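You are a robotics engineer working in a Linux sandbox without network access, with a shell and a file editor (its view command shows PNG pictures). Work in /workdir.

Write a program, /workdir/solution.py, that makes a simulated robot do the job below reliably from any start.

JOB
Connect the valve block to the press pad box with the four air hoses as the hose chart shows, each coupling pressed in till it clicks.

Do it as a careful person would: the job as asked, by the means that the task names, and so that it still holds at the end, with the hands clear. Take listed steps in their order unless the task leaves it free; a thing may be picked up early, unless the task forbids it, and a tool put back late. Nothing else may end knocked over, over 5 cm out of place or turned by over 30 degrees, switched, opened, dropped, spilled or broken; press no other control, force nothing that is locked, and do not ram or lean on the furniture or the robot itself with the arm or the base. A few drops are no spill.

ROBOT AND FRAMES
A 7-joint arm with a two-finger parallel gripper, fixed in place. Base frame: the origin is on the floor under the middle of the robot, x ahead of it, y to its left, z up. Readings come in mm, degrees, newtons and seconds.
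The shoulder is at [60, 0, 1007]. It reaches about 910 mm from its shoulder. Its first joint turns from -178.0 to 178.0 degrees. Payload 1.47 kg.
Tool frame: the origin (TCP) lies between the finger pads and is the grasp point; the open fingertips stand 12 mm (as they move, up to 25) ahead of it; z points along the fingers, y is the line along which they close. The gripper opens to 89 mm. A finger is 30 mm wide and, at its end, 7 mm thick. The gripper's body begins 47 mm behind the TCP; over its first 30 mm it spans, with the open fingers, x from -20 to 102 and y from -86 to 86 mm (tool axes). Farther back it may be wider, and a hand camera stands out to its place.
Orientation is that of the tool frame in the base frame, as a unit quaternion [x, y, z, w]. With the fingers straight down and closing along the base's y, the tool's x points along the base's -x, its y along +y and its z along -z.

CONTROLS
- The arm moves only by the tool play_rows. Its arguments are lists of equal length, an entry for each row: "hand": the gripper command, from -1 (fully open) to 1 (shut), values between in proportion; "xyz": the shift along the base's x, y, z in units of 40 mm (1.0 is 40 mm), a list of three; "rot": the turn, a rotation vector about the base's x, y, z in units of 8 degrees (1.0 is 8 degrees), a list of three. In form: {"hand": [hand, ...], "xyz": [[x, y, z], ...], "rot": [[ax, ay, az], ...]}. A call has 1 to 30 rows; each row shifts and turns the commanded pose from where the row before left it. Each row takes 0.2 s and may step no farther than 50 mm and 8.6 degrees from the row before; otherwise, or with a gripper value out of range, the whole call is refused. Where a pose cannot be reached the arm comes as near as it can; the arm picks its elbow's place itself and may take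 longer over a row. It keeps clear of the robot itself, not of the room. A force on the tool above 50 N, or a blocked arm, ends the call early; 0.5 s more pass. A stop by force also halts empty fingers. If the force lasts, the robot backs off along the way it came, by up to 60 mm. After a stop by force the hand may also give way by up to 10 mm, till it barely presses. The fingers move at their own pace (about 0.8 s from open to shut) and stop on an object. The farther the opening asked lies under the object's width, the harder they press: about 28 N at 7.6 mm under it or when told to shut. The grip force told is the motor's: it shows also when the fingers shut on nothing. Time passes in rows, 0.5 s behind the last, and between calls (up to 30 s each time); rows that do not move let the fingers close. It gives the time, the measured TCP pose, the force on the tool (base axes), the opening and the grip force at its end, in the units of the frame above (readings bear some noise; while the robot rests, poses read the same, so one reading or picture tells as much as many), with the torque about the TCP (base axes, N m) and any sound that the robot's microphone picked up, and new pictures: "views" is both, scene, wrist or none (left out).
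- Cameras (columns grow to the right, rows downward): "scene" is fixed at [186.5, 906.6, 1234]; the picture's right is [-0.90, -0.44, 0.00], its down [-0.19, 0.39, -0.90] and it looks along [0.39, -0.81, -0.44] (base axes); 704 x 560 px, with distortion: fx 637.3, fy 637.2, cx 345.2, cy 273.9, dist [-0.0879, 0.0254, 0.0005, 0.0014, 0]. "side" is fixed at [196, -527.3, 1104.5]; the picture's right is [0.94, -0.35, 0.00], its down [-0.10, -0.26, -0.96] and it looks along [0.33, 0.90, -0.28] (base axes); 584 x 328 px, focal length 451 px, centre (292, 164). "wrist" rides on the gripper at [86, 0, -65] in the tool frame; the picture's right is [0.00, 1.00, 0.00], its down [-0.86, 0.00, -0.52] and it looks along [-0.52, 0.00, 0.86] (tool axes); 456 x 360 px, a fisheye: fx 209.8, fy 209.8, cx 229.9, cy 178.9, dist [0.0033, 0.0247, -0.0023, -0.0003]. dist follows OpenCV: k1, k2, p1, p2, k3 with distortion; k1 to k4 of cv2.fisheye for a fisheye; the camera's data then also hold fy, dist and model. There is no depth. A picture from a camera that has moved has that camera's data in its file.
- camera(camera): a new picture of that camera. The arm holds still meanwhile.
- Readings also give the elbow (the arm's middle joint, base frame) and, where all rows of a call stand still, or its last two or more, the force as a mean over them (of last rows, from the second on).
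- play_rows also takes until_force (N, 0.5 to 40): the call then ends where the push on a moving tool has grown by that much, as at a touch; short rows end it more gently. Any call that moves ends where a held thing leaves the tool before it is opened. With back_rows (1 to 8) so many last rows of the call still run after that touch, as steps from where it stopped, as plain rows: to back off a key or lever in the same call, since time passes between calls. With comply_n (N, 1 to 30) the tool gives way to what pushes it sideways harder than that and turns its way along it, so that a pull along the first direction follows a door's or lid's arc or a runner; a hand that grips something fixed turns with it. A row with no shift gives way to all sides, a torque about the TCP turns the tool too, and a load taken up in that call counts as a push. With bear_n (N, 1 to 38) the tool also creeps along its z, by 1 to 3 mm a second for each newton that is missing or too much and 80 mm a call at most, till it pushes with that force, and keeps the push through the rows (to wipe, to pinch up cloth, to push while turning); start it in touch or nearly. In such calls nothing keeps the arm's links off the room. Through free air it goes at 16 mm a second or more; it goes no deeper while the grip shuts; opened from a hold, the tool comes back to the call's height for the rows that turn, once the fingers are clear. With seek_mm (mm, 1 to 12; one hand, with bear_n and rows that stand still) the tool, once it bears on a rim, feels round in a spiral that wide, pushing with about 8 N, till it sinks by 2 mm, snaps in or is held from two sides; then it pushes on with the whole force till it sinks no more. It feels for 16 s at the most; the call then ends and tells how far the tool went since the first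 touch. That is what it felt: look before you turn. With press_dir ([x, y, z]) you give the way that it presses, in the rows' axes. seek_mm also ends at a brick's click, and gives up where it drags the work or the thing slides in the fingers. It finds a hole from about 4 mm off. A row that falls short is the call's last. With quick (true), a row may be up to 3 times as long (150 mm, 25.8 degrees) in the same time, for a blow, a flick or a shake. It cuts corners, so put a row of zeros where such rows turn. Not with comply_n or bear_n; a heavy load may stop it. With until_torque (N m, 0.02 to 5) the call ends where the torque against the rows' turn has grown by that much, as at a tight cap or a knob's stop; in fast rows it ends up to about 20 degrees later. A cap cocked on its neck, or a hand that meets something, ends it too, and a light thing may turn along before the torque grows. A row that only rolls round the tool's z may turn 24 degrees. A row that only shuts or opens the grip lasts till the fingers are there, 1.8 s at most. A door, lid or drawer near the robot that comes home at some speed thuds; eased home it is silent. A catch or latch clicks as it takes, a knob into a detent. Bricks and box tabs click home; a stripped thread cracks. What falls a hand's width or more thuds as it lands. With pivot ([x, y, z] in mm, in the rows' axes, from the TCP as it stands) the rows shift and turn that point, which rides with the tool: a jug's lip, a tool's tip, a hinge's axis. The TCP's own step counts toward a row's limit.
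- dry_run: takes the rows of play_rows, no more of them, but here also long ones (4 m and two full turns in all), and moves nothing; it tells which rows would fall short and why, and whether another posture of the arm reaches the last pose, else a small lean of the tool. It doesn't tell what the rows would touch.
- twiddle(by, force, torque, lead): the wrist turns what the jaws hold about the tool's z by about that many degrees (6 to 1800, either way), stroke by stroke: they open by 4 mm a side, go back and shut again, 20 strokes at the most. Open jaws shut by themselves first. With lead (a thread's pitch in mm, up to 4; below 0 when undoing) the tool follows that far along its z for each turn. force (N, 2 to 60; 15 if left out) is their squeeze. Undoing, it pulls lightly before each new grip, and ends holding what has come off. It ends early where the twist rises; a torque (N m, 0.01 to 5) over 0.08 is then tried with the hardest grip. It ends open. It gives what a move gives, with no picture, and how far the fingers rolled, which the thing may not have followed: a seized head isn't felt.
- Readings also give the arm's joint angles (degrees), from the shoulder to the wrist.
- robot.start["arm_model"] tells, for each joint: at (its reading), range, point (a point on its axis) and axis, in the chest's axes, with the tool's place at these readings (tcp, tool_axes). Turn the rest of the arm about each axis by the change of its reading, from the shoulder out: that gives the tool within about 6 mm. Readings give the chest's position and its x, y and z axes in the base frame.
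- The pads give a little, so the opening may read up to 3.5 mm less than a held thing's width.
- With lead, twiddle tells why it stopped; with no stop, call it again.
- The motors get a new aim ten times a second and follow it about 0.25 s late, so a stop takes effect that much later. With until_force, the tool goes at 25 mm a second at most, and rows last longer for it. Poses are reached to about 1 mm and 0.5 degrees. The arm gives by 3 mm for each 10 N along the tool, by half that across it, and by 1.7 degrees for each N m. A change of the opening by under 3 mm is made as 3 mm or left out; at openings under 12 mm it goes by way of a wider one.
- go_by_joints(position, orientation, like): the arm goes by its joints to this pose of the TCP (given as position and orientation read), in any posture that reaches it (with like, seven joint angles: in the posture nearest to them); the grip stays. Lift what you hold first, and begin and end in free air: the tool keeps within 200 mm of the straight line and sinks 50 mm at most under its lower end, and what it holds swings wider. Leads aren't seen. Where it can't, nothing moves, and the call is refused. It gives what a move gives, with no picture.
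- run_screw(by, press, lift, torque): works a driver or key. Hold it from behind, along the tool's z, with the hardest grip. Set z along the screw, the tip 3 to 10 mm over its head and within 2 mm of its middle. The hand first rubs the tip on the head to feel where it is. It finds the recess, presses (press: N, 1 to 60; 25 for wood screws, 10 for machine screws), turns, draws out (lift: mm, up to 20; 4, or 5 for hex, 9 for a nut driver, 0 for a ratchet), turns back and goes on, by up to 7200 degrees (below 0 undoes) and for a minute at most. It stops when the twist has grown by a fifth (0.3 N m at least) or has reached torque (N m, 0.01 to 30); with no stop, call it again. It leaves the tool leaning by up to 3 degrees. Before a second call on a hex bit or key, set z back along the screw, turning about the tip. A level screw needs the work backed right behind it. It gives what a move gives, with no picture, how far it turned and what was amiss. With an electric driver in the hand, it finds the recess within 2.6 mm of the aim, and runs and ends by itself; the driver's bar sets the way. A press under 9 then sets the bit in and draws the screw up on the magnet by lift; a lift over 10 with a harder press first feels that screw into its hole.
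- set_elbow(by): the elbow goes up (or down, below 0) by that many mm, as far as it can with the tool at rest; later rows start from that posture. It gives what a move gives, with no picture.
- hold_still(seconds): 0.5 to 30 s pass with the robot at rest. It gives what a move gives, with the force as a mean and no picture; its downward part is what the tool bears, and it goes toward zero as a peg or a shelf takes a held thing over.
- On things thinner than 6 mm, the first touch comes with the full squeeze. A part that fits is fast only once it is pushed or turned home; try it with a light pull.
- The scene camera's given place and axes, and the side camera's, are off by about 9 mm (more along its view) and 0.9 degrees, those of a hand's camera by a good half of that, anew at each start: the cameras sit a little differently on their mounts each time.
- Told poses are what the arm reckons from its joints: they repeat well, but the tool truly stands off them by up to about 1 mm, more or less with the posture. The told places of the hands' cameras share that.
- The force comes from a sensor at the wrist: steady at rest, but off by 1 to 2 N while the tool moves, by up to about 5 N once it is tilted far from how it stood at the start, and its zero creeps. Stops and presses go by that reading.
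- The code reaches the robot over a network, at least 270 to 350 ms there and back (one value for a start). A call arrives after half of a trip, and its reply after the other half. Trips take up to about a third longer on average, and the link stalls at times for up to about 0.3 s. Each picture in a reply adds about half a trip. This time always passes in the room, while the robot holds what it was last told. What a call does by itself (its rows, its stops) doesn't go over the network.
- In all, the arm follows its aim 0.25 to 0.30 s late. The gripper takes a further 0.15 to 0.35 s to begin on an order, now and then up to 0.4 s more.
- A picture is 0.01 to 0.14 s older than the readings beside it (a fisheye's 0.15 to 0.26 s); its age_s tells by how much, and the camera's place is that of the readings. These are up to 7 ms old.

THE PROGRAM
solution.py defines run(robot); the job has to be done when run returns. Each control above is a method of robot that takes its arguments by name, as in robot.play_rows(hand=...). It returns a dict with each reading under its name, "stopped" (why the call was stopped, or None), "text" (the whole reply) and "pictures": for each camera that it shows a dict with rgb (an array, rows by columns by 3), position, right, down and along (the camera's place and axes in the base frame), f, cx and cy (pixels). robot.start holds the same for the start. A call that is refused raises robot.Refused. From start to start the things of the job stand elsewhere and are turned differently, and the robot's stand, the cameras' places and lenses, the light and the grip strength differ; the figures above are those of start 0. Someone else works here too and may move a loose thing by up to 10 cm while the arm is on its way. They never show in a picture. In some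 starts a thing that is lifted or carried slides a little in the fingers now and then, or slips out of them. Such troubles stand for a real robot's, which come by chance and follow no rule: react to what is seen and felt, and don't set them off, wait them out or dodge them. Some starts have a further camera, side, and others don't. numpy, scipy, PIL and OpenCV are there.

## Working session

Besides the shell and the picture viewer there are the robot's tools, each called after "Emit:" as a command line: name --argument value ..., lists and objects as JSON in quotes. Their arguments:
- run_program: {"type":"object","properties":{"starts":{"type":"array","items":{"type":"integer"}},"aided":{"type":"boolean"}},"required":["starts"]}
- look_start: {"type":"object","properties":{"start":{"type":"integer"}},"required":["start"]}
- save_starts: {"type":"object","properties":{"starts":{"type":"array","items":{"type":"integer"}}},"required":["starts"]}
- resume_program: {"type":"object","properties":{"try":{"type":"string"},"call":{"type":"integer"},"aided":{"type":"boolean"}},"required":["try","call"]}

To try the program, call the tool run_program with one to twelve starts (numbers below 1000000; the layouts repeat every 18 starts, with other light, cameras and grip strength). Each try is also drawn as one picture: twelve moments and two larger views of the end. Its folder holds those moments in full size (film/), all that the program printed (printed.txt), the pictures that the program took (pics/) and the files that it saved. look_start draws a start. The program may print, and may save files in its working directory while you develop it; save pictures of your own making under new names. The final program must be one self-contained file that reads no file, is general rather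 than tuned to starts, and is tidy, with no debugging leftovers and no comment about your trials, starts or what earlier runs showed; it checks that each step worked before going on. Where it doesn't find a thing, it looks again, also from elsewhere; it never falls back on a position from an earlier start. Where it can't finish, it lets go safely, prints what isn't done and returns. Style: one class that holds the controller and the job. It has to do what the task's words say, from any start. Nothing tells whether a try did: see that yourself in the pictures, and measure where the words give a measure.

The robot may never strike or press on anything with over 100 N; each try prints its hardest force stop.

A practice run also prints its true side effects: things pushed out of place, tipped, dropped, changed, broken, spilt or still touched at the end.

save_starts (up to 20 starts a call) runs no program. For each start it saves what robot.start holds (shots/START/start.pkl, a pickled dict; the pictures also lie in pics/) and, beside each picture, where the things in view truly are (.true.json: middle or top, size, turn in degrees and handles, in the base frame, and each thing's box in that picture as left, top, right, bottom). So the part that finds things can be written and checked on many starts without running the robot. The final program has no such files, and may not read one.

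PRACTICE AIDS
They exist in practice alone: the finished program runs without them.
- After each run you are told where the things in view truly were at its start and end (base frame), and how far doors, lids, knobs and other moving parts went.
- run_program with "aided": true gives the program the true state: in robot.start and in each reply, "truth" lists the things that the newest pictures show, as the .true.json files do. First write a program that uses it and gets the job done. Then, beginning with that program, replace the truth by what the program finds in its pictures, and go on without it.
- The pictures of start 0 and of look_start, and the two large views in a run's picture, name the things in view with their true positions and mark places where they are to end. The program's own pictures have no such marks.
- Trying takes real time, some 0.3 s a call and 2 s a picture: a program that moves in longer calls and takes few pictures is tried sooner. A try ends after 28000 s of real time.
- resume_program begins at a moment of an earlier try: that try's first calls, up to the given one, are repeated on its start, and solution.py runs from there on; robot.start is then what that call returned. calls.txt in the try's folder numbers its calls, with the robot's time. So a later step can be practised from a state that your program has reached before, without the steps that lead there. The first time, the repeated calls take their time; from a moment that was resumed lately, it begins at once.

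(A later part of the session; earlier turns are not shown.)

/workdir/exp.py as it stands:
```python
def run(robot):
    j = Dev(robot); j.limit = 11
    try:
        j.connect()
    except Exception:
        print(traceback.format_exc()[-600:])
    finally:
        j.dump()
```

View /workdir/v/a.png

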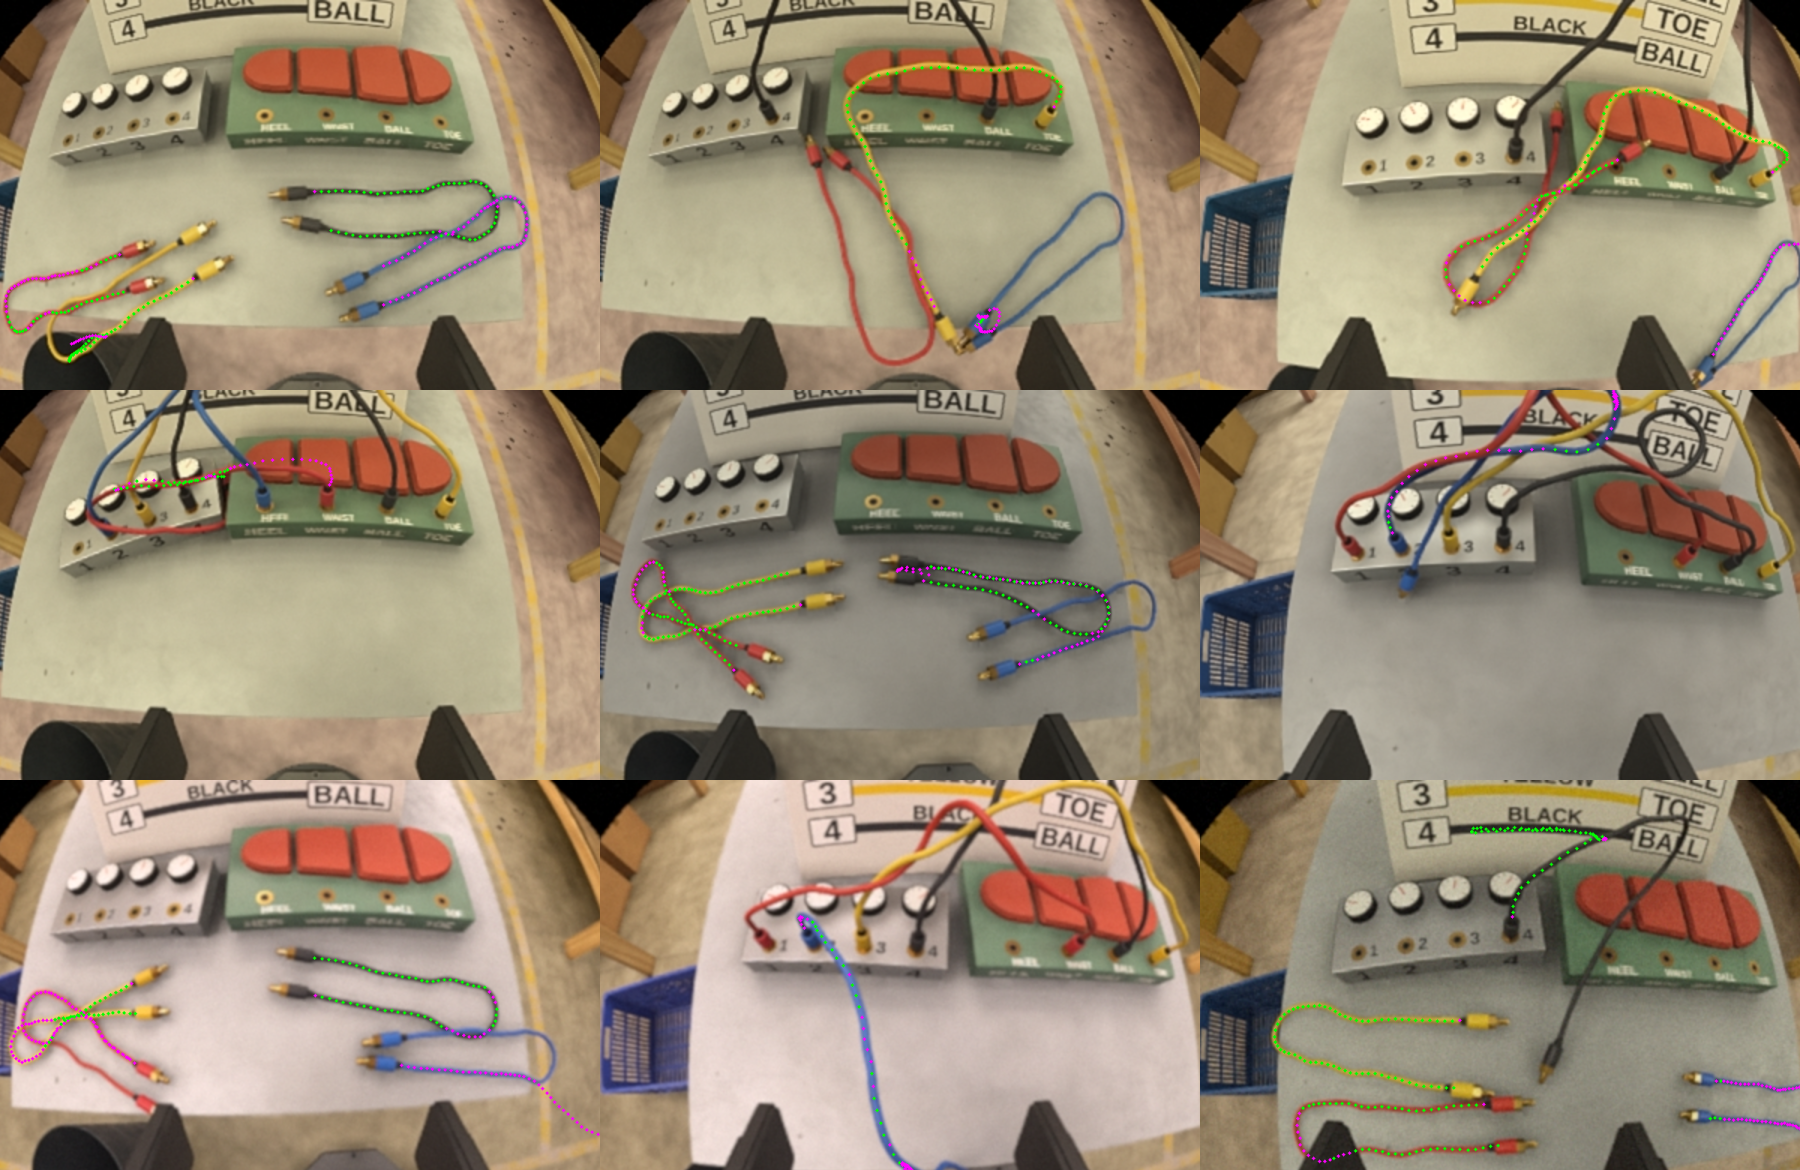

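```bash
cd /workdir && ls && wc -l src/*.py dev.py exp.py && cat src/00_head.py src/10_arm.py
```

```text
base.py
data
dev.py
exp.py
geo.py
kin.py
mont.py
off.py
pics
runs
s4.py
scenes.py
shots
show.py
solution.py
src
start0
t1.py
t10.py
t2.py
t3.py
t4.py
t5.py
t6.py
t7.py
t8.py
t9.py
v
   85 src/00_head.py
  124 src/10_arm.py
   52 src/15_room.py
   33 src/20_cam.py
  136 src/30_ports.py
  204 src/40_see.py
  161 src/50_pick.py
  160 src/60_plug.py
   54 src/70_job.py
   39 dev.py
    8 exp.py
 1056 total
"""Connects the valve block to the press pad box with the four air hoses of the hose chart."""
import itertools

import cv2
import numpy as np
from scipy import ndimage
from scipy.optimize import least_squares
from scipy.spatial import cKDTree
from scipy.spatial.transform import Rotation

UP = np.array([0.0, 0.0, 1.0])

# The hose chart, and the ports' labels from left to right as one faces the boxes.
CHART = {"red": ("1", "WAIST"), "blue": ("2", "HEEL"), "yellow": ("3", "TOE"), "black": ("4", "BALL")}
COLOURS = tuple(CHART)
VALVES = ("1", "2", "3", "4")
CUSHIONS = ("HEEL", "WAIST", "BALL", "TOE")

# Nominal sizes in mm. The scale of the parts at hand is measured from the ports' pitch.
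VALVE_PITCH, CUSHION_PITCH, PORT_HEIGHT = 51.9, 67.3, 38.4
NIPPLE_END, NUT_END, SLEEVE_END, BOOT_END = 12.0, -8.5, -30.0, -37.0  # along a coupling, from its seat
NIPPLE_RADIUS, NUT_RADIUS, SLEEVE_RADIUS, BOOT_RADIUS = 3.2, 7.0, 7.55, 4.3
HOSE_LENGTH, HOSE_STEP = 500.0, 8.0
SEAT_LEAD = 3.5
JOINT_GIVE = 1.0e-6  # radians for each N mm
HAND_GIVE = np.array([0.1, 0.1, 0.25])  # mm for each N
PITCHES = ((158, 0.0), (151, 0.3), (165, 0.5), (140, 0.8))
CLEAR_MARKS = {"red": 0.56, "blue": 0.44, "yellow": 0.64, "black": 0.56}
BENCH_SEARCH_HEIGHT = 768.0
CHART_SETBACK, CHART_HEIGHT = 120.0, 285.0

# Each box's case and what stands on it: opposite corners, measured back, left and up from the middle of its ports.
BOX_BLOCKS = {VALVES: np.array([[(-19, -111, -60), (78, 111, 0)], [(38, -97, -10), (74, 97, 14)]], float),
              CUSHIONS: np.array([[(-22, -145, -60), (118, 145, 0)], [(18, -128, -10), (108, 128, 12)]], float)}

# The gripper's body, the block on its back, the camera and its strut: opposite corners in tool axes.
BODY_BLOCKS = np.array([[(-23, -50, -85), (32, 50, -47)], [(-32, -50, -130), (36, 50, -85)],
                        [(-38, -46, -250), (38, 46, -130)], [(-55, -17, -123), (-30, 17, -87)],
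                        [(76, -15, -102), (111, 15, -68)], [(38, -6, -130), (58, 6, -112)],
                        [(58, -6, -118), (78, 6, -98)]], float)


def unit(v):
    v = np.asarray(v, float)
    return v / np.linalg.norm(v, axis=-1, keepdims=True)


def ramp(values, low, high):
    """0 at low, 1 at high, in proportion between them."""
    return np.clip((values - np.float32(low)) / (high - low), 0, 1)


def level(heading):
    """The level unit vector at this heading (degrees)."""
    return np.array([np.cos(np.radians(heading)), np.sin(np.radians(heading)), 0.0])


def heading_of(v):
    return np.degrees(np.arctan2(v[1], v[0]))


def tool_frame(heading, lean):
    """Tool axes with the camera's side toward the heading and the fingers leaning that way from straight down."""
    c, s = np.cos(np.radians(lean)), np.sin(np.radians(lean))
    x, z = c * level(heading) + s * UP, s * level(heading) - c * UP
    return np.column_stack([x, np.cross(z, x), z])


class HoseJob:
    def __init__(self, robot):
        self.robot = robot
        self.arm = {key: np.array(value, float) for key, value in robot.start["arm_model"].items()}
        self.chest = np.array(robot.start["chest position"])
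        self.hand = -1.0
        self.mount_error = np.zeros(6)
        self.ports = {}
        self.bench = None
        self.grey = np.full(3, 140, np.float32)
        self.seated = {}
        self.clicked = False
        self.tare = np.zeros(3)
        self.failures = []
        self.random = np.random.default_rng(0)
        self.read(robot.start)

    # ------------------------------------------------------------------ kinematics

    def forward(self, joints):
        """Tool places, tool axes, joint points and joint axes for an array of postures."""
        turn, shift = np.tile(np.eye(3), (len(joints), 1, 1)), np.tile(self.chest, (len(joints), 1))
        points, axes = [], []
        for i, (point, axis) in enumerate(zip(self.arm["point"], unit(self.arm["axis"]))):
            points.append(turn @ point + shift)
            axes.append(turn @ axis)
            turn = turn @ Rotation.from_rotvec(np.radians(joints[:, i:i + 1] - self.arm["at"][i]) * axis).as_matrix()
            shift = points[-1] - turn @ point
        return turn @ self.arm["tcp"] + shift, turn @ self.arm["tool_axes"].T, np.stack(points, 1), np.stack(axes, 1)

    def strain(self, joints):
        """How awkward postures are: near the joints' stops, or with the elbow swung far aside."""
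        room = np.minimum(joints - self.arm["range"][:, 0], self.arm["range"][:, 1] - joints)
        twist = joints[..., [2, 4, 6]] / np.array([90.0, 220.0, 220.0])
        return 3 * (np.clip(1 - room / 45, 0, None) ** 2).sum(-1) + (twist ** 2).sum(-1)

    def inverse(self, place, axes, joints, rounds=40, ease=0.15):
        """Postures near the given ones that reach the pose, and by how many mm each misses it."""
        joints = np.array(joints, float).reshape(-1, 7)
        for left in range(rounds, 0, -1):
            at, frame, points, pivots = self.forward(joints)
            miss = np.c_[(place - at) / 300, Rotation.from_matrix(axes @ frame.transpose(0, 2, 1)).as_rotvec()]
            rows = np.concatenate([np.cross(pivots, at[:, None] - points) / 300, pivots], 2)
            jacobian = rows.transpose(0, 2, 1)
            step = (rows @ np.linalg.solve(jacobian @ rows + 1e-3 * np.eye(6), miss[..., None]))[..., 0]
            if ease and left > 4:
                slope = self.strain(joints[:, None] + np.eye(7)) - self.strain(joints[:, None] - np.eye(7))
                free = np.linalg.svd(jacobian)[2][:, -1]
                step -= free * np.clip(7 * (free * slope).sum(1, keepdims=True), -ease, ease)
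            step *= np.minimum(1, 0.5 / (np.abs(step).max(1, keepdims=True) + 1e-9))
            joints = np.clip(joints + np.degrees(step), self.arm["range"][:, 0] + 2, self.arm["range"][:, 1] - 2)
        return joints, 300 * np.linalg.norm(miss, axis=1)

    def postures(self, place, axes):
        """The distinct postures that reach a pose, the easiest first."""
        azimuth = heading_of(place - self.chest - self.arm["point"][0])
        seeds = [[azimuth - 0.6 * elbow, 45, elbow, 100, *wrist] for elbow, *wrist
                 in itertools.product((-50, 0, 50), (-90, 0, 90), (-30, 60), (-110, 0, 110))]
        joints, miss = self.inverse(place, axes, seeds)
        found = []
        for posture in sorted(joints[miss < 1], key=self.strain):
            if all(np.abs(posture - other).max() > 30 for other in found):
                found.append(posture)
        return np.array(found).reshape(-1, 7)

    # ------------------------------------------------------------------ motion

    def read(self, reply):
        self.reply = reply
        self.place = np.array(reply["position"], float)
        self.axes = Rotation.from_quat(reply["orientation"]).as_matrix()
        self.joints = np.array(reply["joint angles"], float)
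        self.force = np.array(reply["force"], float)
        self.gap = reply["finger_gap"]
        self.clicked |= any(sound in str(reply.get("heard")) for sound in ("snap", "click"))
        return reply

    def settle(self, seconds=0.5):
        return self.read(self.robot.hold_still(seconds=seconds))

    def play(self, shifts, turns=None, **options):
        """Plays rows given as shifts in mm and turns in degrees."""
        shifts = np.array(shifts, float)
        turns = np.zeros_like(shifts) if turns is None else np.array(turns)
        return self.read(self.robot.play_rows(hand=[self.hand] * len(shifts), xyz=(shifts / 40).tolist(),
                                              rot=(turns / 8).tolist(), **options))

    def glide(self, place, axes=None, step=30.0, **options):
        """Moves the tool along a straight line, by so many mm a row."""
        shift = np.asarray(place, float) - self.place
        turn = np.zeros(3) if axes is None else Rotation.from_matrix(axes @ self.axes.T).as_rotvec(degrees=True)
        count = int(np.ceil(max(1, np.linalg.norm(shift) / step, np.linalg.norm(turn) / 7)))
        for done in range(0, count, 30):
            rows = min(30, count - done)
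            reply = self.play([shift / count] * rows, [turn / count] * rows, **options)
            if reply["stopped"]:
                break
        return reply

    def hop(self, joints):
        """Goes by the joints to this posture."""
        place, axes, _, _ = self.forward(joints[None])
        return self.read(self.robot.go_by_joints(position=place[0].tolist(), like=joints.tolist(),
                                                 orientation=Rotation.from_matrix(axes[0]).as_quat().tolist()))

    def grip(self, gap):
        """Opens the fingers to this gap; 0 shuts them."""
        self.hand = float(np.clip(1 - gap / 44.4, -1, 1))
        return self.play(np.zeros((2, 3)))

    def swing_is_free(self, start, goal):
        """Whether the hand stays as clear of the bench on a way by the joints as it is at the way's ends."""
        places, axes, _, _ = self.forward(np.linspace(start, goal, 25))
        room = self.clearance(self.hull(places, axes, self.gap)).min(1)
        astray = np.linalg.norm(places - np.linspace(places[0], places[-1], 25), axis=1).max()
        return room.min() > min(room[0], room[-1], 130) - 15 and astray < 170 and \
            places[:, 2].min() > places[[0, -1], 2].min() - 40

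    def route(self, start, goal, depth=2):
        """Postures to go through by the joints, so that the hand keeps clear of the bench."""
        if not depth or self.swing_is_free(start, goal):
            return [goal]
        places, axes, _, _ = self.forward(np.linspace(start, goal, 3))
        place = (places[0] + places[2]) / 2
        place[2] = max(places[0, 2], places[2, 2]) + 20
        middle = self.inverse(place, tool_frame(heading_of(axes[1][:, 1]) + 90, 0), (start + goal) / 2, 20, 0.05)[0][0]
        return self.route(start, middle, depth - 1) + self.route(middle, goal, depth - 1)

    def travel(self, place, axes, posture=None):
        """Takes the empty hand through free air to a pose. Tells whether it got there."""
        options = self.postures(place, axes) if posture is None else self.inverse(place, axes, posture, 12, 0)[0]
        for goal in sorted(options, key=lambda joints: self.strain(joints) + np.abs(joints - self.joints).max() / 200):
            try:
                for joints in self.route(self.joints, goal):
                    self.hop(joints)
            except self.robot.Refused as refusal:
                self.note("refused", joints, str(refusal)[:200])
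                continue
            return np.linalg.norm(self.place - place) < 10
        return False
```

```bash
cd /workdir && cat src/15_room.py src/20_cam.py src/30_ports.py
```

```text
    # ------------------------------------------------------------------ shapes of the hand and the bench

    @staticmethod
    def finger_blocks(gap):
        """Opposite corners, in tool axes, of the blocks that make up the fingers, the pads first."""
        inner = gap / 2
        tip = np.sqrt(55.0 ** 2 - (inner - 9) ** 2) - 30
        blocks = np.array([[(-15, inner, tip - 40), (15, inner + 7, tip)],
                           [(-9, inner, tip - 42), (9, inner + 13, tip - 8)],
                           [(-14, inner, tip - 72), (14, inner + 20, tip - 42)],
                           [(-8, inner + 20, tip - 72), (8, inner + 36, tip - 54)],
                           [(-7, inner + 36, tip - 88), (7, inner + 49, tip - 66)]])
        return np.stack([blocks, blocks * [1, -1, 1]], 1).reshape(-1, 2, 3)

    @staticmethod
    def block_points(blocks, pitch):
        """Points on the faces of blocks."""
        points = []
        for low, high in blocks:
            counts = [int(abs(b - a) / pitch) + 2 for a, b in zip(low, high)]
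            share = np.stack(np.meshgrid(*[np.linspace(0, 1, count) for count in counts]), -1).reshape(-1, 3)
            points.append(low + (high - low) * share[(share % 1 == 0).any(1)])
        return np.vstack(points)

    def hull(self, places, axes, gap):
        """Points on the hand for an array of tool poses."""
        points = self.block_points(np.vstack([self.finger_blocks(gap), BODY_BLOCKS]), 16)
        return places[:, None] + points @ axes.transpose(0, 2, 1)

    def box_frame(self, labels):
        """The middle of a box's row of ports, and axes that point to its back, its left and up."""
        left = unit(self.ports[labels[0]] - self.ports[labels[3]])
        return np.mean([self.ports[label] for label in labels], 0), np.column_stack([np.cross(left, UP), left, UP])

    def fixture_distance(self, points):
        """The distance of points from the two boxes and the chart behind them, below 0 inside."""
        behind, height = (self.middle - points) @ level(self.facing), points[..., 2] - self.bench
        distance = np.maximum(0.94 * (CHART_SETBACK - behind) + 0.34 * height, height - CHART_HEIGHT)
        for labels, blocks in BOX_BLOCKS.items():
            middle, axes = self.box_frame(labels)
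            local = (points - middle) @ axes
            for low, high in blocks * self.scale:
                out = np.maximum(low - local, local - high)
                distance = np.minimum(distance, np.linalg.norm(np.maximum(out, 0), axis=-1) + np.minimum(out.max(-1), 0))
        return distance

    def clearance(self, points):
        """The distance of points from everything rigid."""
        if self.bench is None:
            return points[..., 2] - BENCH_SEARCH_HEIGHT - 100
        return np.minimum(self.fixture_distance(points), points[..., 2] - self.bench)

    # ------------------------------------------------------------------ the hand camera

    def look(self):
        """A picture of the hand camera, taken at rest."""
        self.settle()
        view = dict(self.robot.camera(camera="wrist")["pictures"]["wrist"])
        told = np.column_stack([view["right"], view["down"], view["along"]])
        view.update(told=Rotation.from_matrix(told).as_matrix(), place=self.place, axes=self.axes, gap=self.gap)
        return view

    def camera_pose(self, view):
        """The camera's place and axes, corrected for how it sits on its mount."""
        turn = Rotation.from_rotvec(self.mount_error[3:], degrees=True).as_matrix()
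        return view["position"] + view["told"] @ self.mount_error[:3], view["told"] @ turn

    def project(self, view, points):
        """Where points of the base frame show in a picture (column, row)."""
        eye, axes = self.camera_pose(view)
        local = (points - eye) @ axes
        radius = np.hypot(local[..., 0], local[..., 1]) + 1e-9
        angle = np.minimum(np.arctan2(radius, local[..., 2]), 1.6)
        bent = angle * np.polyval(np.r_[view["dist"][::-1], 1.0], angle ** 2) / radius
        return local[..., :2] * bent[..., None] * [view["f"], view["fy"]] + [view["cx"], view["cy"]]

    def sample(self, view, image, points, blend=cv2.INTER_LINEAR):
        """The values of an image of this view at a 2D array of points."""
        return cv2.remap(image, self.project(view, points).astype(np.float32), None, blend)

    @staticmethod
    def view_place(target, axes, distance):
        """The tool's place from which the camera sees the target just clear of the fingers."""
        return target - axes @ (np.array([86.0, 0.0, -64.0]) + distance * unit([-0.31, 0.0, 0.95]))

    # ------------------------------------------------------------------ ports

    def ring_scores(self, view, centre, reach, pitch=1.0):
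        """A level grid round the centre, and how much each point looks like a brass ring with a dark hole."""
        offsets = np.meshgrid(*[np.arange(-r, r + pitch, pitch) for r in reach], 0.0, indexing="ij")
        grid = centre + np.stack(offsets, -1)[:, :, 0]
        red, green, blue = cv2.split(self.sample(view, view["rgb"].astype(np.float32), grid, cv2.INTER_CUBIC))
        tone = np.dstack([(red + green + blue) * 0.2, red - blue, red - green])
        span = int(13 / pitch)
        radius = pitch * np.hypot(*np.mgrid[-span:span + 1, -span:span + 1])
        zones = [(zone / zone.sum()).astype(np.float32)
                 for zone in (radius < 2.5, abs(radius - 6.5) < 1.5, abs(radius - 11.75) < 1.25)]
        hole, ring, ground = [cv2.filter2D(tone, -1, zone) for zone in zones]
        ring_spread, ground_spread = [cv2.filter2D((tone ** 2).sum(-1), -1, zone) - (mean ** 2).sum(-1)
                                      for zone, mean in zip(zones[1:], (ring, ground))]
        inner = (ring - hole)[..., 0] + 0.5 * (ring - hole)[..., 1]
        outer = np.maximum((ring - ground)[..., 1], 0) + 0.5 * np.maximum((ring - ground)[..., 0], 0)
        return grid, np.sqrt(np.maximum(inner, 0) * outer / (ring_spread + 0.3 * ground_spread + 16))

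    def ring_centre(self, view, guess, reach):
        """The middle of the ring near the guess, at its height, or None if no ring shows there."""
        grid, scores = self.ring_scores(view, guess, (reach + 13, reach + 13))
        grid, scores = grid[13:-13, 13:-13], scores[13:-13, 13:-13]
        if scores.max() < 1.8:
            return None
        rough = grid[np.unravel_index(scores.argmax(), scores.shape)]
        offsets = np.dstack([*np.mgrid[-11:11.1:0.5, -11:11.1:0.5], np.zeros((45, 45))])
        inside = np.linalg.norm(offsets, axis=-1) < 11
        colours = self.sample(view, view["rgb"].astype(np.float32), rough + offsets, cv2.INTER_CUBIC)[inside]

        def misfit(x):
            radius = np.linalg.norm(offsets[inside][:, :2] - x[:2], axis=1)
            zones = np.c_[np.ones_like(radius), np.tanh((radius[:, None] - x[2:4]) / x[4])]
            return (zones @ np.linalg.lstsq(zones, colours, rcond=None)[0] - colours).ravel()

        fit = least_squares(misfit, [0.0, 0.0, 3.7, 9.0, 0.8], bounds=([-3, -3, 2, 7, 0.2], [3, 3, 5.5, 11, 3]))
        return rough + [*fit.x[:2], 0.0]

    def port_rows(self, view):
        """The rows of four evenly spaced rings in a picture, labelled by their pitch, from left to right."""
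        grid, scores = self.ring_scores(view, np.r_[view["place"][:2] + [60, 0], BENCH_SEARCH_HEIGHT], (260, 520))
        peaks = (scores == ndimage.maximum_filter(scores, 15)) & (scores > 1.2)
        rings, marks = grid[peaks], scores[peaks]
        best = {}
        for left, right in itertools.permutations(rings, 2):
            gaps = np.linalg.norm(np.linspace(left, right, 4)[:, None] - rings, axis=-1)
            if left[1] < right[1] or gaps.min(1).max() > 3.5:
                continue
            for labels, pitch in ((VALVES, VALVE_PITCH), (CUSHIONS, CUSHION_PITCH)):
                mark = marks[gaps.argmin(1)].sum()
                if abs(np.linalg.norm(left - right) / 3 / pitch - 1) < 0.115 and mark > best.get(labels, (7,))[0]:
                    best[labels] = mark, rings[gaps.argmin(1)]
        return {label: ring for labels, (_, row) in best.items() for label, ring in zip(labels, row)}

    def adjust(self, sightings):
        """Fits the ports' places and the camera's seat on its mount to all sightings of the ports."""
        def misfit(x):
            self.mount_error = x[:6]
            for labels, row in ((VALVES, x[6:15]), (CUSHIONS, x[15:24])):
                self.ports.update({label: np.r_[row[2 * i:2 * i + 2], row[8]] for i, label in enumerate(labels)})
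            errors = [self.project(view, self.ports[label]) - pixel for view, label, pixel in sightings]
            return np.r_[np.ravel(errors) / 0.3, x[:3] / 5, x[3:6] / 0.6, (x[6:] - guess[6:]) / 30]

        guess = np.concatenate([self.mount_error] + [
            np.r_[np.ravel([self.ports[label][:2] for label in labels]), self.ports[labels[0]][2]]
            for labels in (VALVES, CUSHIONS)])
        misfit(least_squares(misfit, guess, loss="soft_l1", f_scale=2.0).x)

    def sight_ports(self, view, reach):
        eye, _ = self.camera_pose(view)
        steep = [label for label, port in self.ports.items() if unit(eye - port)[2] > 0.45]
        rings = [(label, self.ring_centre(view, self.ports[label], reach)) for label in steep]
        return [(view, label, self.project(view, ring)) for label, ring in rings if ring is not None]

    def measure_bench(self):
        """Derives the parts' scale, the bench's height and the way the boxes face from the ports."""
        spans = [np.linalg.norm(self.ports[labels[0]] - self.ports[labels[3]]) for labels in (VALVES, CUSHIONS)]
        self.scale = sum(spans) / 3 / (VALVE_PITCH + CUSHION_PITCH)
        self.middle = np.mean(list(self.ports.values()), 0)
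        self.bench = self.middle[2] - PORT_HEIGHT * self.scale
        self.facing = heading_of(np.cross(UP, self.ports[VALVES[0]] - self.ports[CUSHIONS[3]])) % 360

    def survey(self):
        """Finds the eight ports and calibrates the hand camera on them."""
        views = []
        for x, y, heading in ((560, 170, 170), (540, 380, 180), (580, -30, 160), (470, 250, 170), (620, 100, 200)):
            if self.travel(np.array([x, y, 1020.0]), tool_frame(heading, 0)):
                views.append(self.look())
                self.ports = {**self.port_rows(views[-1]), **self.ports}
            if len(self.ports) == 8:
                break
        else:
            raise RuntimeError("the ports of the two boxes were not found")
        sightings = [sighting for view in views for sighting in self.sight_ports(view, 16)]
        self.measure_bench()
        for labels, turn, lean, distance in ((CUSHIONS, -90, 40, 210), (VALVES, -90, 20, 200), (VALVES, -20, -25, 200),
                                             (CUSHIONS, 20, -25, 200), (CUSHIONS, 90, 20, 200), (VALVES, 90, 25, 200)):
            axes = tool_frame(self.facing + turn, lean)
            if self.travel(self.view_place(self.box_frame(labels)[0], axes, distance), axes):
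                views.append(self.look())
                sightings += self.sight_ports(views[-1], 18)
                self.adjust(sightings)
                self.measure_bench()

    def follow_box(self, labels, views):
        """Finds a box anew by the rings of its empty ports. Gives the labels of the rings that show."""
        middle, axes = self.box_frame(labels)
        ports = np.array([self.ports[label] for label in labels])
        others = np.array([port for label, port in self.ports.items() if label not in labels])
        rings = []
        for view in sorted(views, key=lambda view: np.linalg.norm(view["position"] - middle)):
            grid, scores = self.ring_scores(view, middle, (160, 240))
            for peak in grid[(scores == ndimage.maximum_filter(scores, 15)) & (scores > 1.8)]:
                fresh = np.linalg.norm(np.vstack([others, *rings]) - peak, axis=1).min() > 20
                if fresh and unit(view["position"] - peak)[2] > 0.55:
                    ring = self.ring_centre(view, peak, 2)
                    rings += [] if ring is None else [ring]
        if not rings:
            return []
        tree, empty = cKDTree(rings), np.array([label not in self.seated for label in labels])
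        guesses = [ports] + [ring + Rotation.from_rotvec(turn * UP, degrees=True).apply(ports - port)
                             for ring in rings for port in ports[empty] for turn in range(-30, 31)]

        def merit(guess):
            moved = np.linalg.norm(guess - ports, axis=1).mean()
            return ramp(tree.query(guess[empty])[0], 6, 1).sum() - moved / 160 - (moved > 115)

        best = max(guesses, key=merit)
        gaps, nearest = tree.query(best)
        seen = gaps < 4
        if seen.any():
            best = best + (tree.data[nearest] - best)[seen].mean(0)
            self.note("box", labels[0], len(rings), seen.astype(int), (best - ports).mean(0))
            self.ports.update(zip(labels, np.where(seen[:, None], tree.data[nearest], best)))
        return [label for label, shows in zip(labels, seen) if shows]
```

```bash
cd /workdir && cat src/40_see.py
```

```text
    # ------------------------------------------------------------------ colours

    def bench_points(self, front, left, height):
        """Points given by how far they lie before and left of the middle of the ports, and over the bench."""
        local = np.stack(np.broadcast_arrays(front, left, height), -1)
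        return np.r_[self.middle[:2], self.bench] + local @ np.array([level(self.facing), level(self.facing - 90), UP])

    def open_field(self, view, margin=2):
        """1 where a picture shows the room, 0 where the hand or the rim of the lens hides it."""
        height, width = view["rgb"].shape[:2]
        rows, columns = np.mgrid[:height, :width]
        hidden = (np.hypot(columns - view["cx"], rows - view["cy"]) > 1.09 * view["f"]).astype(np.uint8)
        for block in (*self.finger_blocks(view["gap"]), BODY_BLOCKS[0]):
            pixels = self.project(view, view["place"] + self.block_points([block], 12) @ view["axes"].T)
            cv2.fillConvexPoly(hidden, cv2.convexHull(np.round(pixels).astype(np.int32)), 1)
        return 1 - cv2.dilate(hidden, np.ones((2 * margin + 1,) * 2, np.uint8)).astype(np.float32)

    def classify(self, view):
        """Adds to a view how much each pixel has each hose's colour. Brass counts as yellow."""
        view["open"] = self.open_field(view)
        spots = self.bench_points(*np.mgrid[50:220:6, -360:360:6], 0)
        greys = self.sample(view, view["rgb"], spots)[self.sample(view, view["open"], spots) > 0.9]
        self.grey = np.median(greys, 0).astype(np.float32) if len(greys) > 300 else self.grey
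        colour = view["rgb"].astype(np.float32) / self.grey
        hue, _, value = cv2.split(cv2.cvtColor(colour, cv2.COLOR_RGB2HSV))
        tint = (value - colour.min(-1)) / (value + 0.15)
        vivid = ramp(tint, 0.12, 0.48)
        red = vivid * ramp(abs((hue + 180) % 360 - 180), 26, 16)
        blue = vivid * ramp(abs(hue - 218), 45, 25)
        yellow = vivid * ramp(abs(hue - 45), 27, 17)
        glint = ramp(value / (cv2.medianBlur(view["rgb"][..., 0], 21) / self.grey[0] + 1e-3), 1.08, 1.2) * ramp(value, 1.05, 1.15)
        glint *= ramp(cv2.blur(yellow, (9, 9)), 0.04, 0.12) * np.maximum(ramp(tint, 0.04, 0.12), ramp(view["rgb"][..., 0], 225, 245))
        green = ramp(colour[..., 1] - colour[..., ::2].max(-1), 0.03, 0.07)
        size = int(40 * view["f"] / (self.camera_pose(view)[0][2] - self.bench)) | 1
        ground = cv2.morphologyEx(np.minimum(cv2.blur(value, (3, 3)), 1), cv2.MORPH_CLOSE, np.ones((size, size), np.uint8))
        dark = ramp(value / (ground + 1e-3), 0.8, 0.55)
        black = dark * ramp(tint, 0.3, 0.17) * (1 - green)
        view["classes"] = np.dstack([red, blue, np.maximum(yellow, glint * (1 - red)), black, dark]).astype(np.float32)
        solid = (view["classes"][..., :4] > 0.5).astype(np.uint8)
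        broad = cv2.morphologyEx(solid, cv2.MORPH_OPEN, cv2.getStructuringElement(cv2.MORPH_ELLIPSE, (size, size)))
        view["slender"] = solid > cv2.dilate(broad, np.ones((7, 7), np.uint8))
        return view

    def in_sight(self, view, points):
        """1 for the points that neither the hand nor a box hides in a view."""
        rays = self.camera_pose(view)[0] - points
        rise = np.clip((self.middle[2] - 2 - points[..., 2]) / np.maximum(rays[..., 2], 1), 0, 1)
        return self.sample(view, view["open"], points) * (self.fixture_distance(points + rays * rise[..., None]) > 0)

    def hose_cloud(self, views, points):
        """Those of the points that show in one hose's colour in all views, and the colours' numbers."""
        points = points.reshape(-1, 3)
        votes, alive = np.zeros((len(points), 4), np.uint8), np.ones((len(points), 4), bool)
        for view in views:
            columns, rows = np.round(self.project(view, points)).astype(int).T
            framed = (rows >= 0) & (rows < view["open"].shape[0]) & (columns >= 0) & (columns < view["open"].shape[1])
            rows, columns = rows * framed, columns * framed
            seen = framed & (view["open"][rows, columns] > 0)
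            low = np.flatnonzero(seen & (points[:, 2] < self.middle[2]) & ((points - self.middle) @ level(self.facing) < 70))
            for part in np.array_split(low, len(low) // 30000 + 1) if len(low) else ():
                seen[part] = self.in_sight(view, points[None, part])[0] > 0
            votes += view["slender"][rows, columns] & seen[:, None]
            keep = ~seen | (view["classes"][..., :4].sum(-1) > 0.4)[rows, columns]
            points, votes = points[keep], votes[keep]
        keep = (votes.max(1) >= max(2, len(views) - 1 - (len(views) > 4))) & (self.fixture_distance(points) > 1.5)
        return points[keep], votes[keep].argmax(1)

    def trace_hose(self, views, coupling):
        """The course of a hose from one of its couplings on, and how clearly each point of it shows."""
        kind = COLOURS.index(coupling["colour"])
        images = []
        for view in views:
            own = cv2.GaussianBlur(view["classes"][..., kind] * view["slender"][..., kind], (0, 0), 1.2)
            unknown = np.maximum(view["classes"][..., :4].max(-1), 1 - view["open"])
            images.append(np.maximum(own * view["open"], 0.45 * unknown) - np.float32(0.45))
        paths = (coupling["seat"] + self.scale * BOOT_END * coupling["axis"])[None, None]
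        ways, marks, totals = -coupling["axis"][None], np.zeros((1, 1)), np.zeros(1)
        for _ in range(int(self.scale * HOSE_LENGTH / HOSE_STEP)):
            parents = np.arange(5000) % len(ways)
            bends = self.random.normal(size=(len(parents), 3)) * 0.2
            turned = unit(ways[parents] + bends)
            points = paths[parents, -1] + HOSE_STEP * turned
            shown = np.array([self.sample(view, image, points[None])[0] for view, image in zip(views, images)])
            shown = (shown + np.minimum(shown, 0)).mean(0)
            height = points[:, 2] - self.bench
            on_bench = (points - self.middle) @ level(self.facing) < 210
            blocked = (self.fixture_distance(points) < 0) | (height < 1) & on_bench
            sums = totals[parents] + shown - 0.7 * ((turned - ways[parents]) ** 2).sum(1) - 0.3 * blocked - 0.04 * ramp(abs(height - 4), 0, 20)
            order = np.argsort(-sums)
            keep = order[np.sort(np.unique(np.round(points[order] / 3) @ [1e6, 1e3, 1], return_index=True)[1])[:400]]
            paths = np.concatenate([paths[parents[keep]], points[keep, None]], 1)
            ways, marks, totals = turned[keep], np.c_[marks[parents[keep]], shown[keep]], sums[keep]
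        return paths[0], marks[0]

    # ------------------------------------------------------------------ couplings

    @staticmethod
    def coupling_marks():
        """Spots on and beside a coupling, and what a picture shows there.

        Each is (trait, place along, place across, radius of the part, step along, step across, class, weight).
        The steps are in edge widths. Class 0 is the hose's own colour, 1 brass and 2 anything dark.
        """
        marks = []

        def edge(trait, along, across, radius, outward, kind, weight):
            marks.append((trait, along, across, radius, -outward[0], -outward[1], kind, weight))
            marks.append((trait, along, across, radius, *outward, kind, -weight))

        for side in (-1, 1):
            for along in (-11, -16, -22, -27):
                marks.append((0, along, 3.5 * side, SLEEVE_RADIUS, 0, 0, 0, 1 / 8))
                edge(1, along, SLEEVE_RADIUS * side, 0, (0, side), 0, 1 / 8)
            marks += [(2, NUT_END / 2, across * side, NUT_RADIUS, 0, 0, 1, 1 / 4) for across in (1.5, 5)]
            edge(3, NUT_END / 2, NUT_RADIUS * side, 0, (0, side), 1, 1 / 4)
            edge(3, 0, 5.6 * side, NUT_RADIUS, (1, 0), 1, 1 / 4)
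            for along in (5, 9):
                edge(4, along, NIPPLE_RADIUS * side, 0, (0, side), 1, 1 / 5)
            edge(5, SLEEVE_END + 1.5, 6.3 * side, SLEEVE_RADIUS, (-1, 0), 0, 1 / 2)
            marks.append((6, SLEEVE_END - 4.5, 1.5 * side, BOOT_RADIUS, 0, 0, 2, 1 / 2))
            for across in (1.5, 5):
                marks.append((7, NUT_END, across * side, SLEEVE_RADIUS, -1, 0, 0, 1 / 8))
                marks.append((7, NUT_END, across * side, SLEEVE_RADIUS, 1, 0, 1, 1 / 8))
        edge(4, NIPPLE_END, 0, 0, (1, 0), 1, 1 / 5)
        for beyond in (5, 9, 13):
            marks += [(8, BOOT_END - beyond, 0, 0, 0, 0, 0, 1 / 3), (8, NIPPLE_END + beyond, 0, 0, 0, 0, 0, -1 / 4)]
        return np.array(marks).T

    def coupling_traits(self, views, colour, seats, axes, edge):
        """How well each trait of a coupling shows in the views, from 0 to 1, for an array of poses."""
        trait, along, across, radius, step_along, step_across, kind, weight = self.coupling_marks()
        channel = np.array([COLOURS.index(colour), COLOURS.index("yellow"), len(COLOURS)])[kind.astype(int)]
        bulge = self.scale * np.sqrt(np.maximum(radius ** 2 - across ** 2, 0))
        shoulder = np.where(np.isin(trait, (3, 5)), np.sign(along - NUT_END), 0)
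        member = trait[:, None] == np.arange(9)
        total = shown = 0
        for view in views:
            rays = self.camera_pose(view)[0] - seats + 12 * axes
            width = edge * np.linalg.norm(rays, axis=1, keepdims=True) / view["f"]
            sides = unit(np.cross(axes, rays))
            # Where a shoulder faces the camera, the far side of its rim makes the outline.
            toward = np.where((rays * axes).sum(1, keepdims=True) * shoulder > 0, -bulge, bulge)
            points = (seats[:, None] + (self.scale * along + width * step_along)[..., None] * axes[:, None]
                      + (self.scale * across + width * step_across)[..., None] * sides[:, None]
                      + toward[..., None] * np.cross(sides, axes)[:, None])
            pixels = self.project(view, points).astype(np.float32)
            seen = cv2.remap(view["open"], pixels, None, cv2.INTER_LINEAR)
            values = cv2.remap(view["classes"], pixels, None, cv2.INTER_LINEAR)[:, np.arange(len(channel)), channel]
            total = total + ((seen * values + (1 - seen) * 0.35 * (weight > 0)) * weight) @ member / width
            shown = shown + 1 / width
        return total / shown

    def fit_coupling(self, views, colour, seat, axis, spread=(3.0, 0.2)):
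        """The pose near the given one that explains the views best, as a coupling record."""
        state = np.r_[seat - 12 * axis, axis]
        cloud = self.random.normal(size=(160, 6)) * np.repeat(spread, 3)
        for edge in np.linspace(2.0, 1.1, 12):
            trials = state + cloud
            axes = unit(trials[:, 3:])
            marks = self.coupling_traits(views, colour, trials[:, :3] + 12 * axes, axes, edge).mean(1)
            best = np.c_[trials[:, :3], axes][np.argsort(-marks)[:16]]
            cloud = self.random.normal(size=(160, 16)) @ (best - state) / 4.2
            state = best.mean(0)
        axis = unit(state[3:])
        seat = state[:3] + 12 * axis
        traits = self.coupling_traits(views, colour, seat[None], axis[None], 1.5)[0]
        if abs(state[2] - self.bench - SLEEVE_RADIUS) < spread[0] + 1 and abs(axis[2]) < spread[1]:
            axis = unit(axis * [1, 1, 0.3])
            seat = np.r_[state[:2], self.bench + self.scale * SLEEVE_RADIUS + 0.2] + 12 * axis
        return {"colour": colour, "seat": seat, "axis": axis, "mark": traits.mean(), "traits": traits}

    def find_couplings(self, views, cloud, colour):
        """The couplings of one colour in a cloud of hose points, the clearest first."""
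        points = cloud[0][cloud[1] == COLOURS.index(colour)]
        if not len(points):
            return []
        bulk = cKDTree(points).query_ball_point(points, 9.0, return_length=True)
        bulk *= 1 + 4 * (cKDTree(cloud[0][cloud[1] == COLOURS.index("yellow")]).query(points)[0] < 17)
        turns = np.arange(150)
        rise = 1 - (2 * turns + 1) / len(turns)
        axes = np.c_[np.sqrt(1 - rise ** 2)[:, None] * np.c_[np.cos(2.4 * turns), np.sin(2.4 * turns)], rise]
        guesses = []
        while bulk.max() >= 12 and len(guesses) < 60:
            centre = points[bulk.argmax()]
            bulk[np.linalg.norm(points - centre, axis=1) < 7] = 0
            near = [view for view in views if self.in_sight(view, centre[None, None] + 4 * UP)[0, 0] > 0.5]
            if len(near) > 1:
                seats = centre - (NUT_END + SLEEVE_END) / 2 * axes
                marks = self.coupling_traits(near, colour, seats, axes, 2.0).mean(1)
                guesses.append((marks.max(), near, seats[marks.argmax()], axes[marks.argmax()]))
        tried, found = [], []
        for _, near, seat, axis in sorted(guesses, key=lambda guess: -guess[0]):
            if len(tried) < 6 and all(np.linalg.norm(seat - 19 * axis - self.sleeve(other)) > 13 for other in tried):
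                fits = [self.fit_coupling(near, colour, *pose) for pose in ((seat, axis), (seat + SLEEVE_END * axis, -axis))]
                tried.append(max(fits, key=lambda coupling: coupling["mark"]))
        for coupling in sorted(tried, key=lambda coupling: -coupling["mark"]):
            if all(np.linalg.norm(self.sleeve(coupling) - self.sleeve(other)) > 12 for other in found):
                found.append(coupling)
        return found

    def sleeve(self, coupling):
        """The middle of a coupling's sleeve."""
        return coupling["seat"] + self.scale * (NUT_END + SLEEVE_END) / 2 * coupling["axis"]
```

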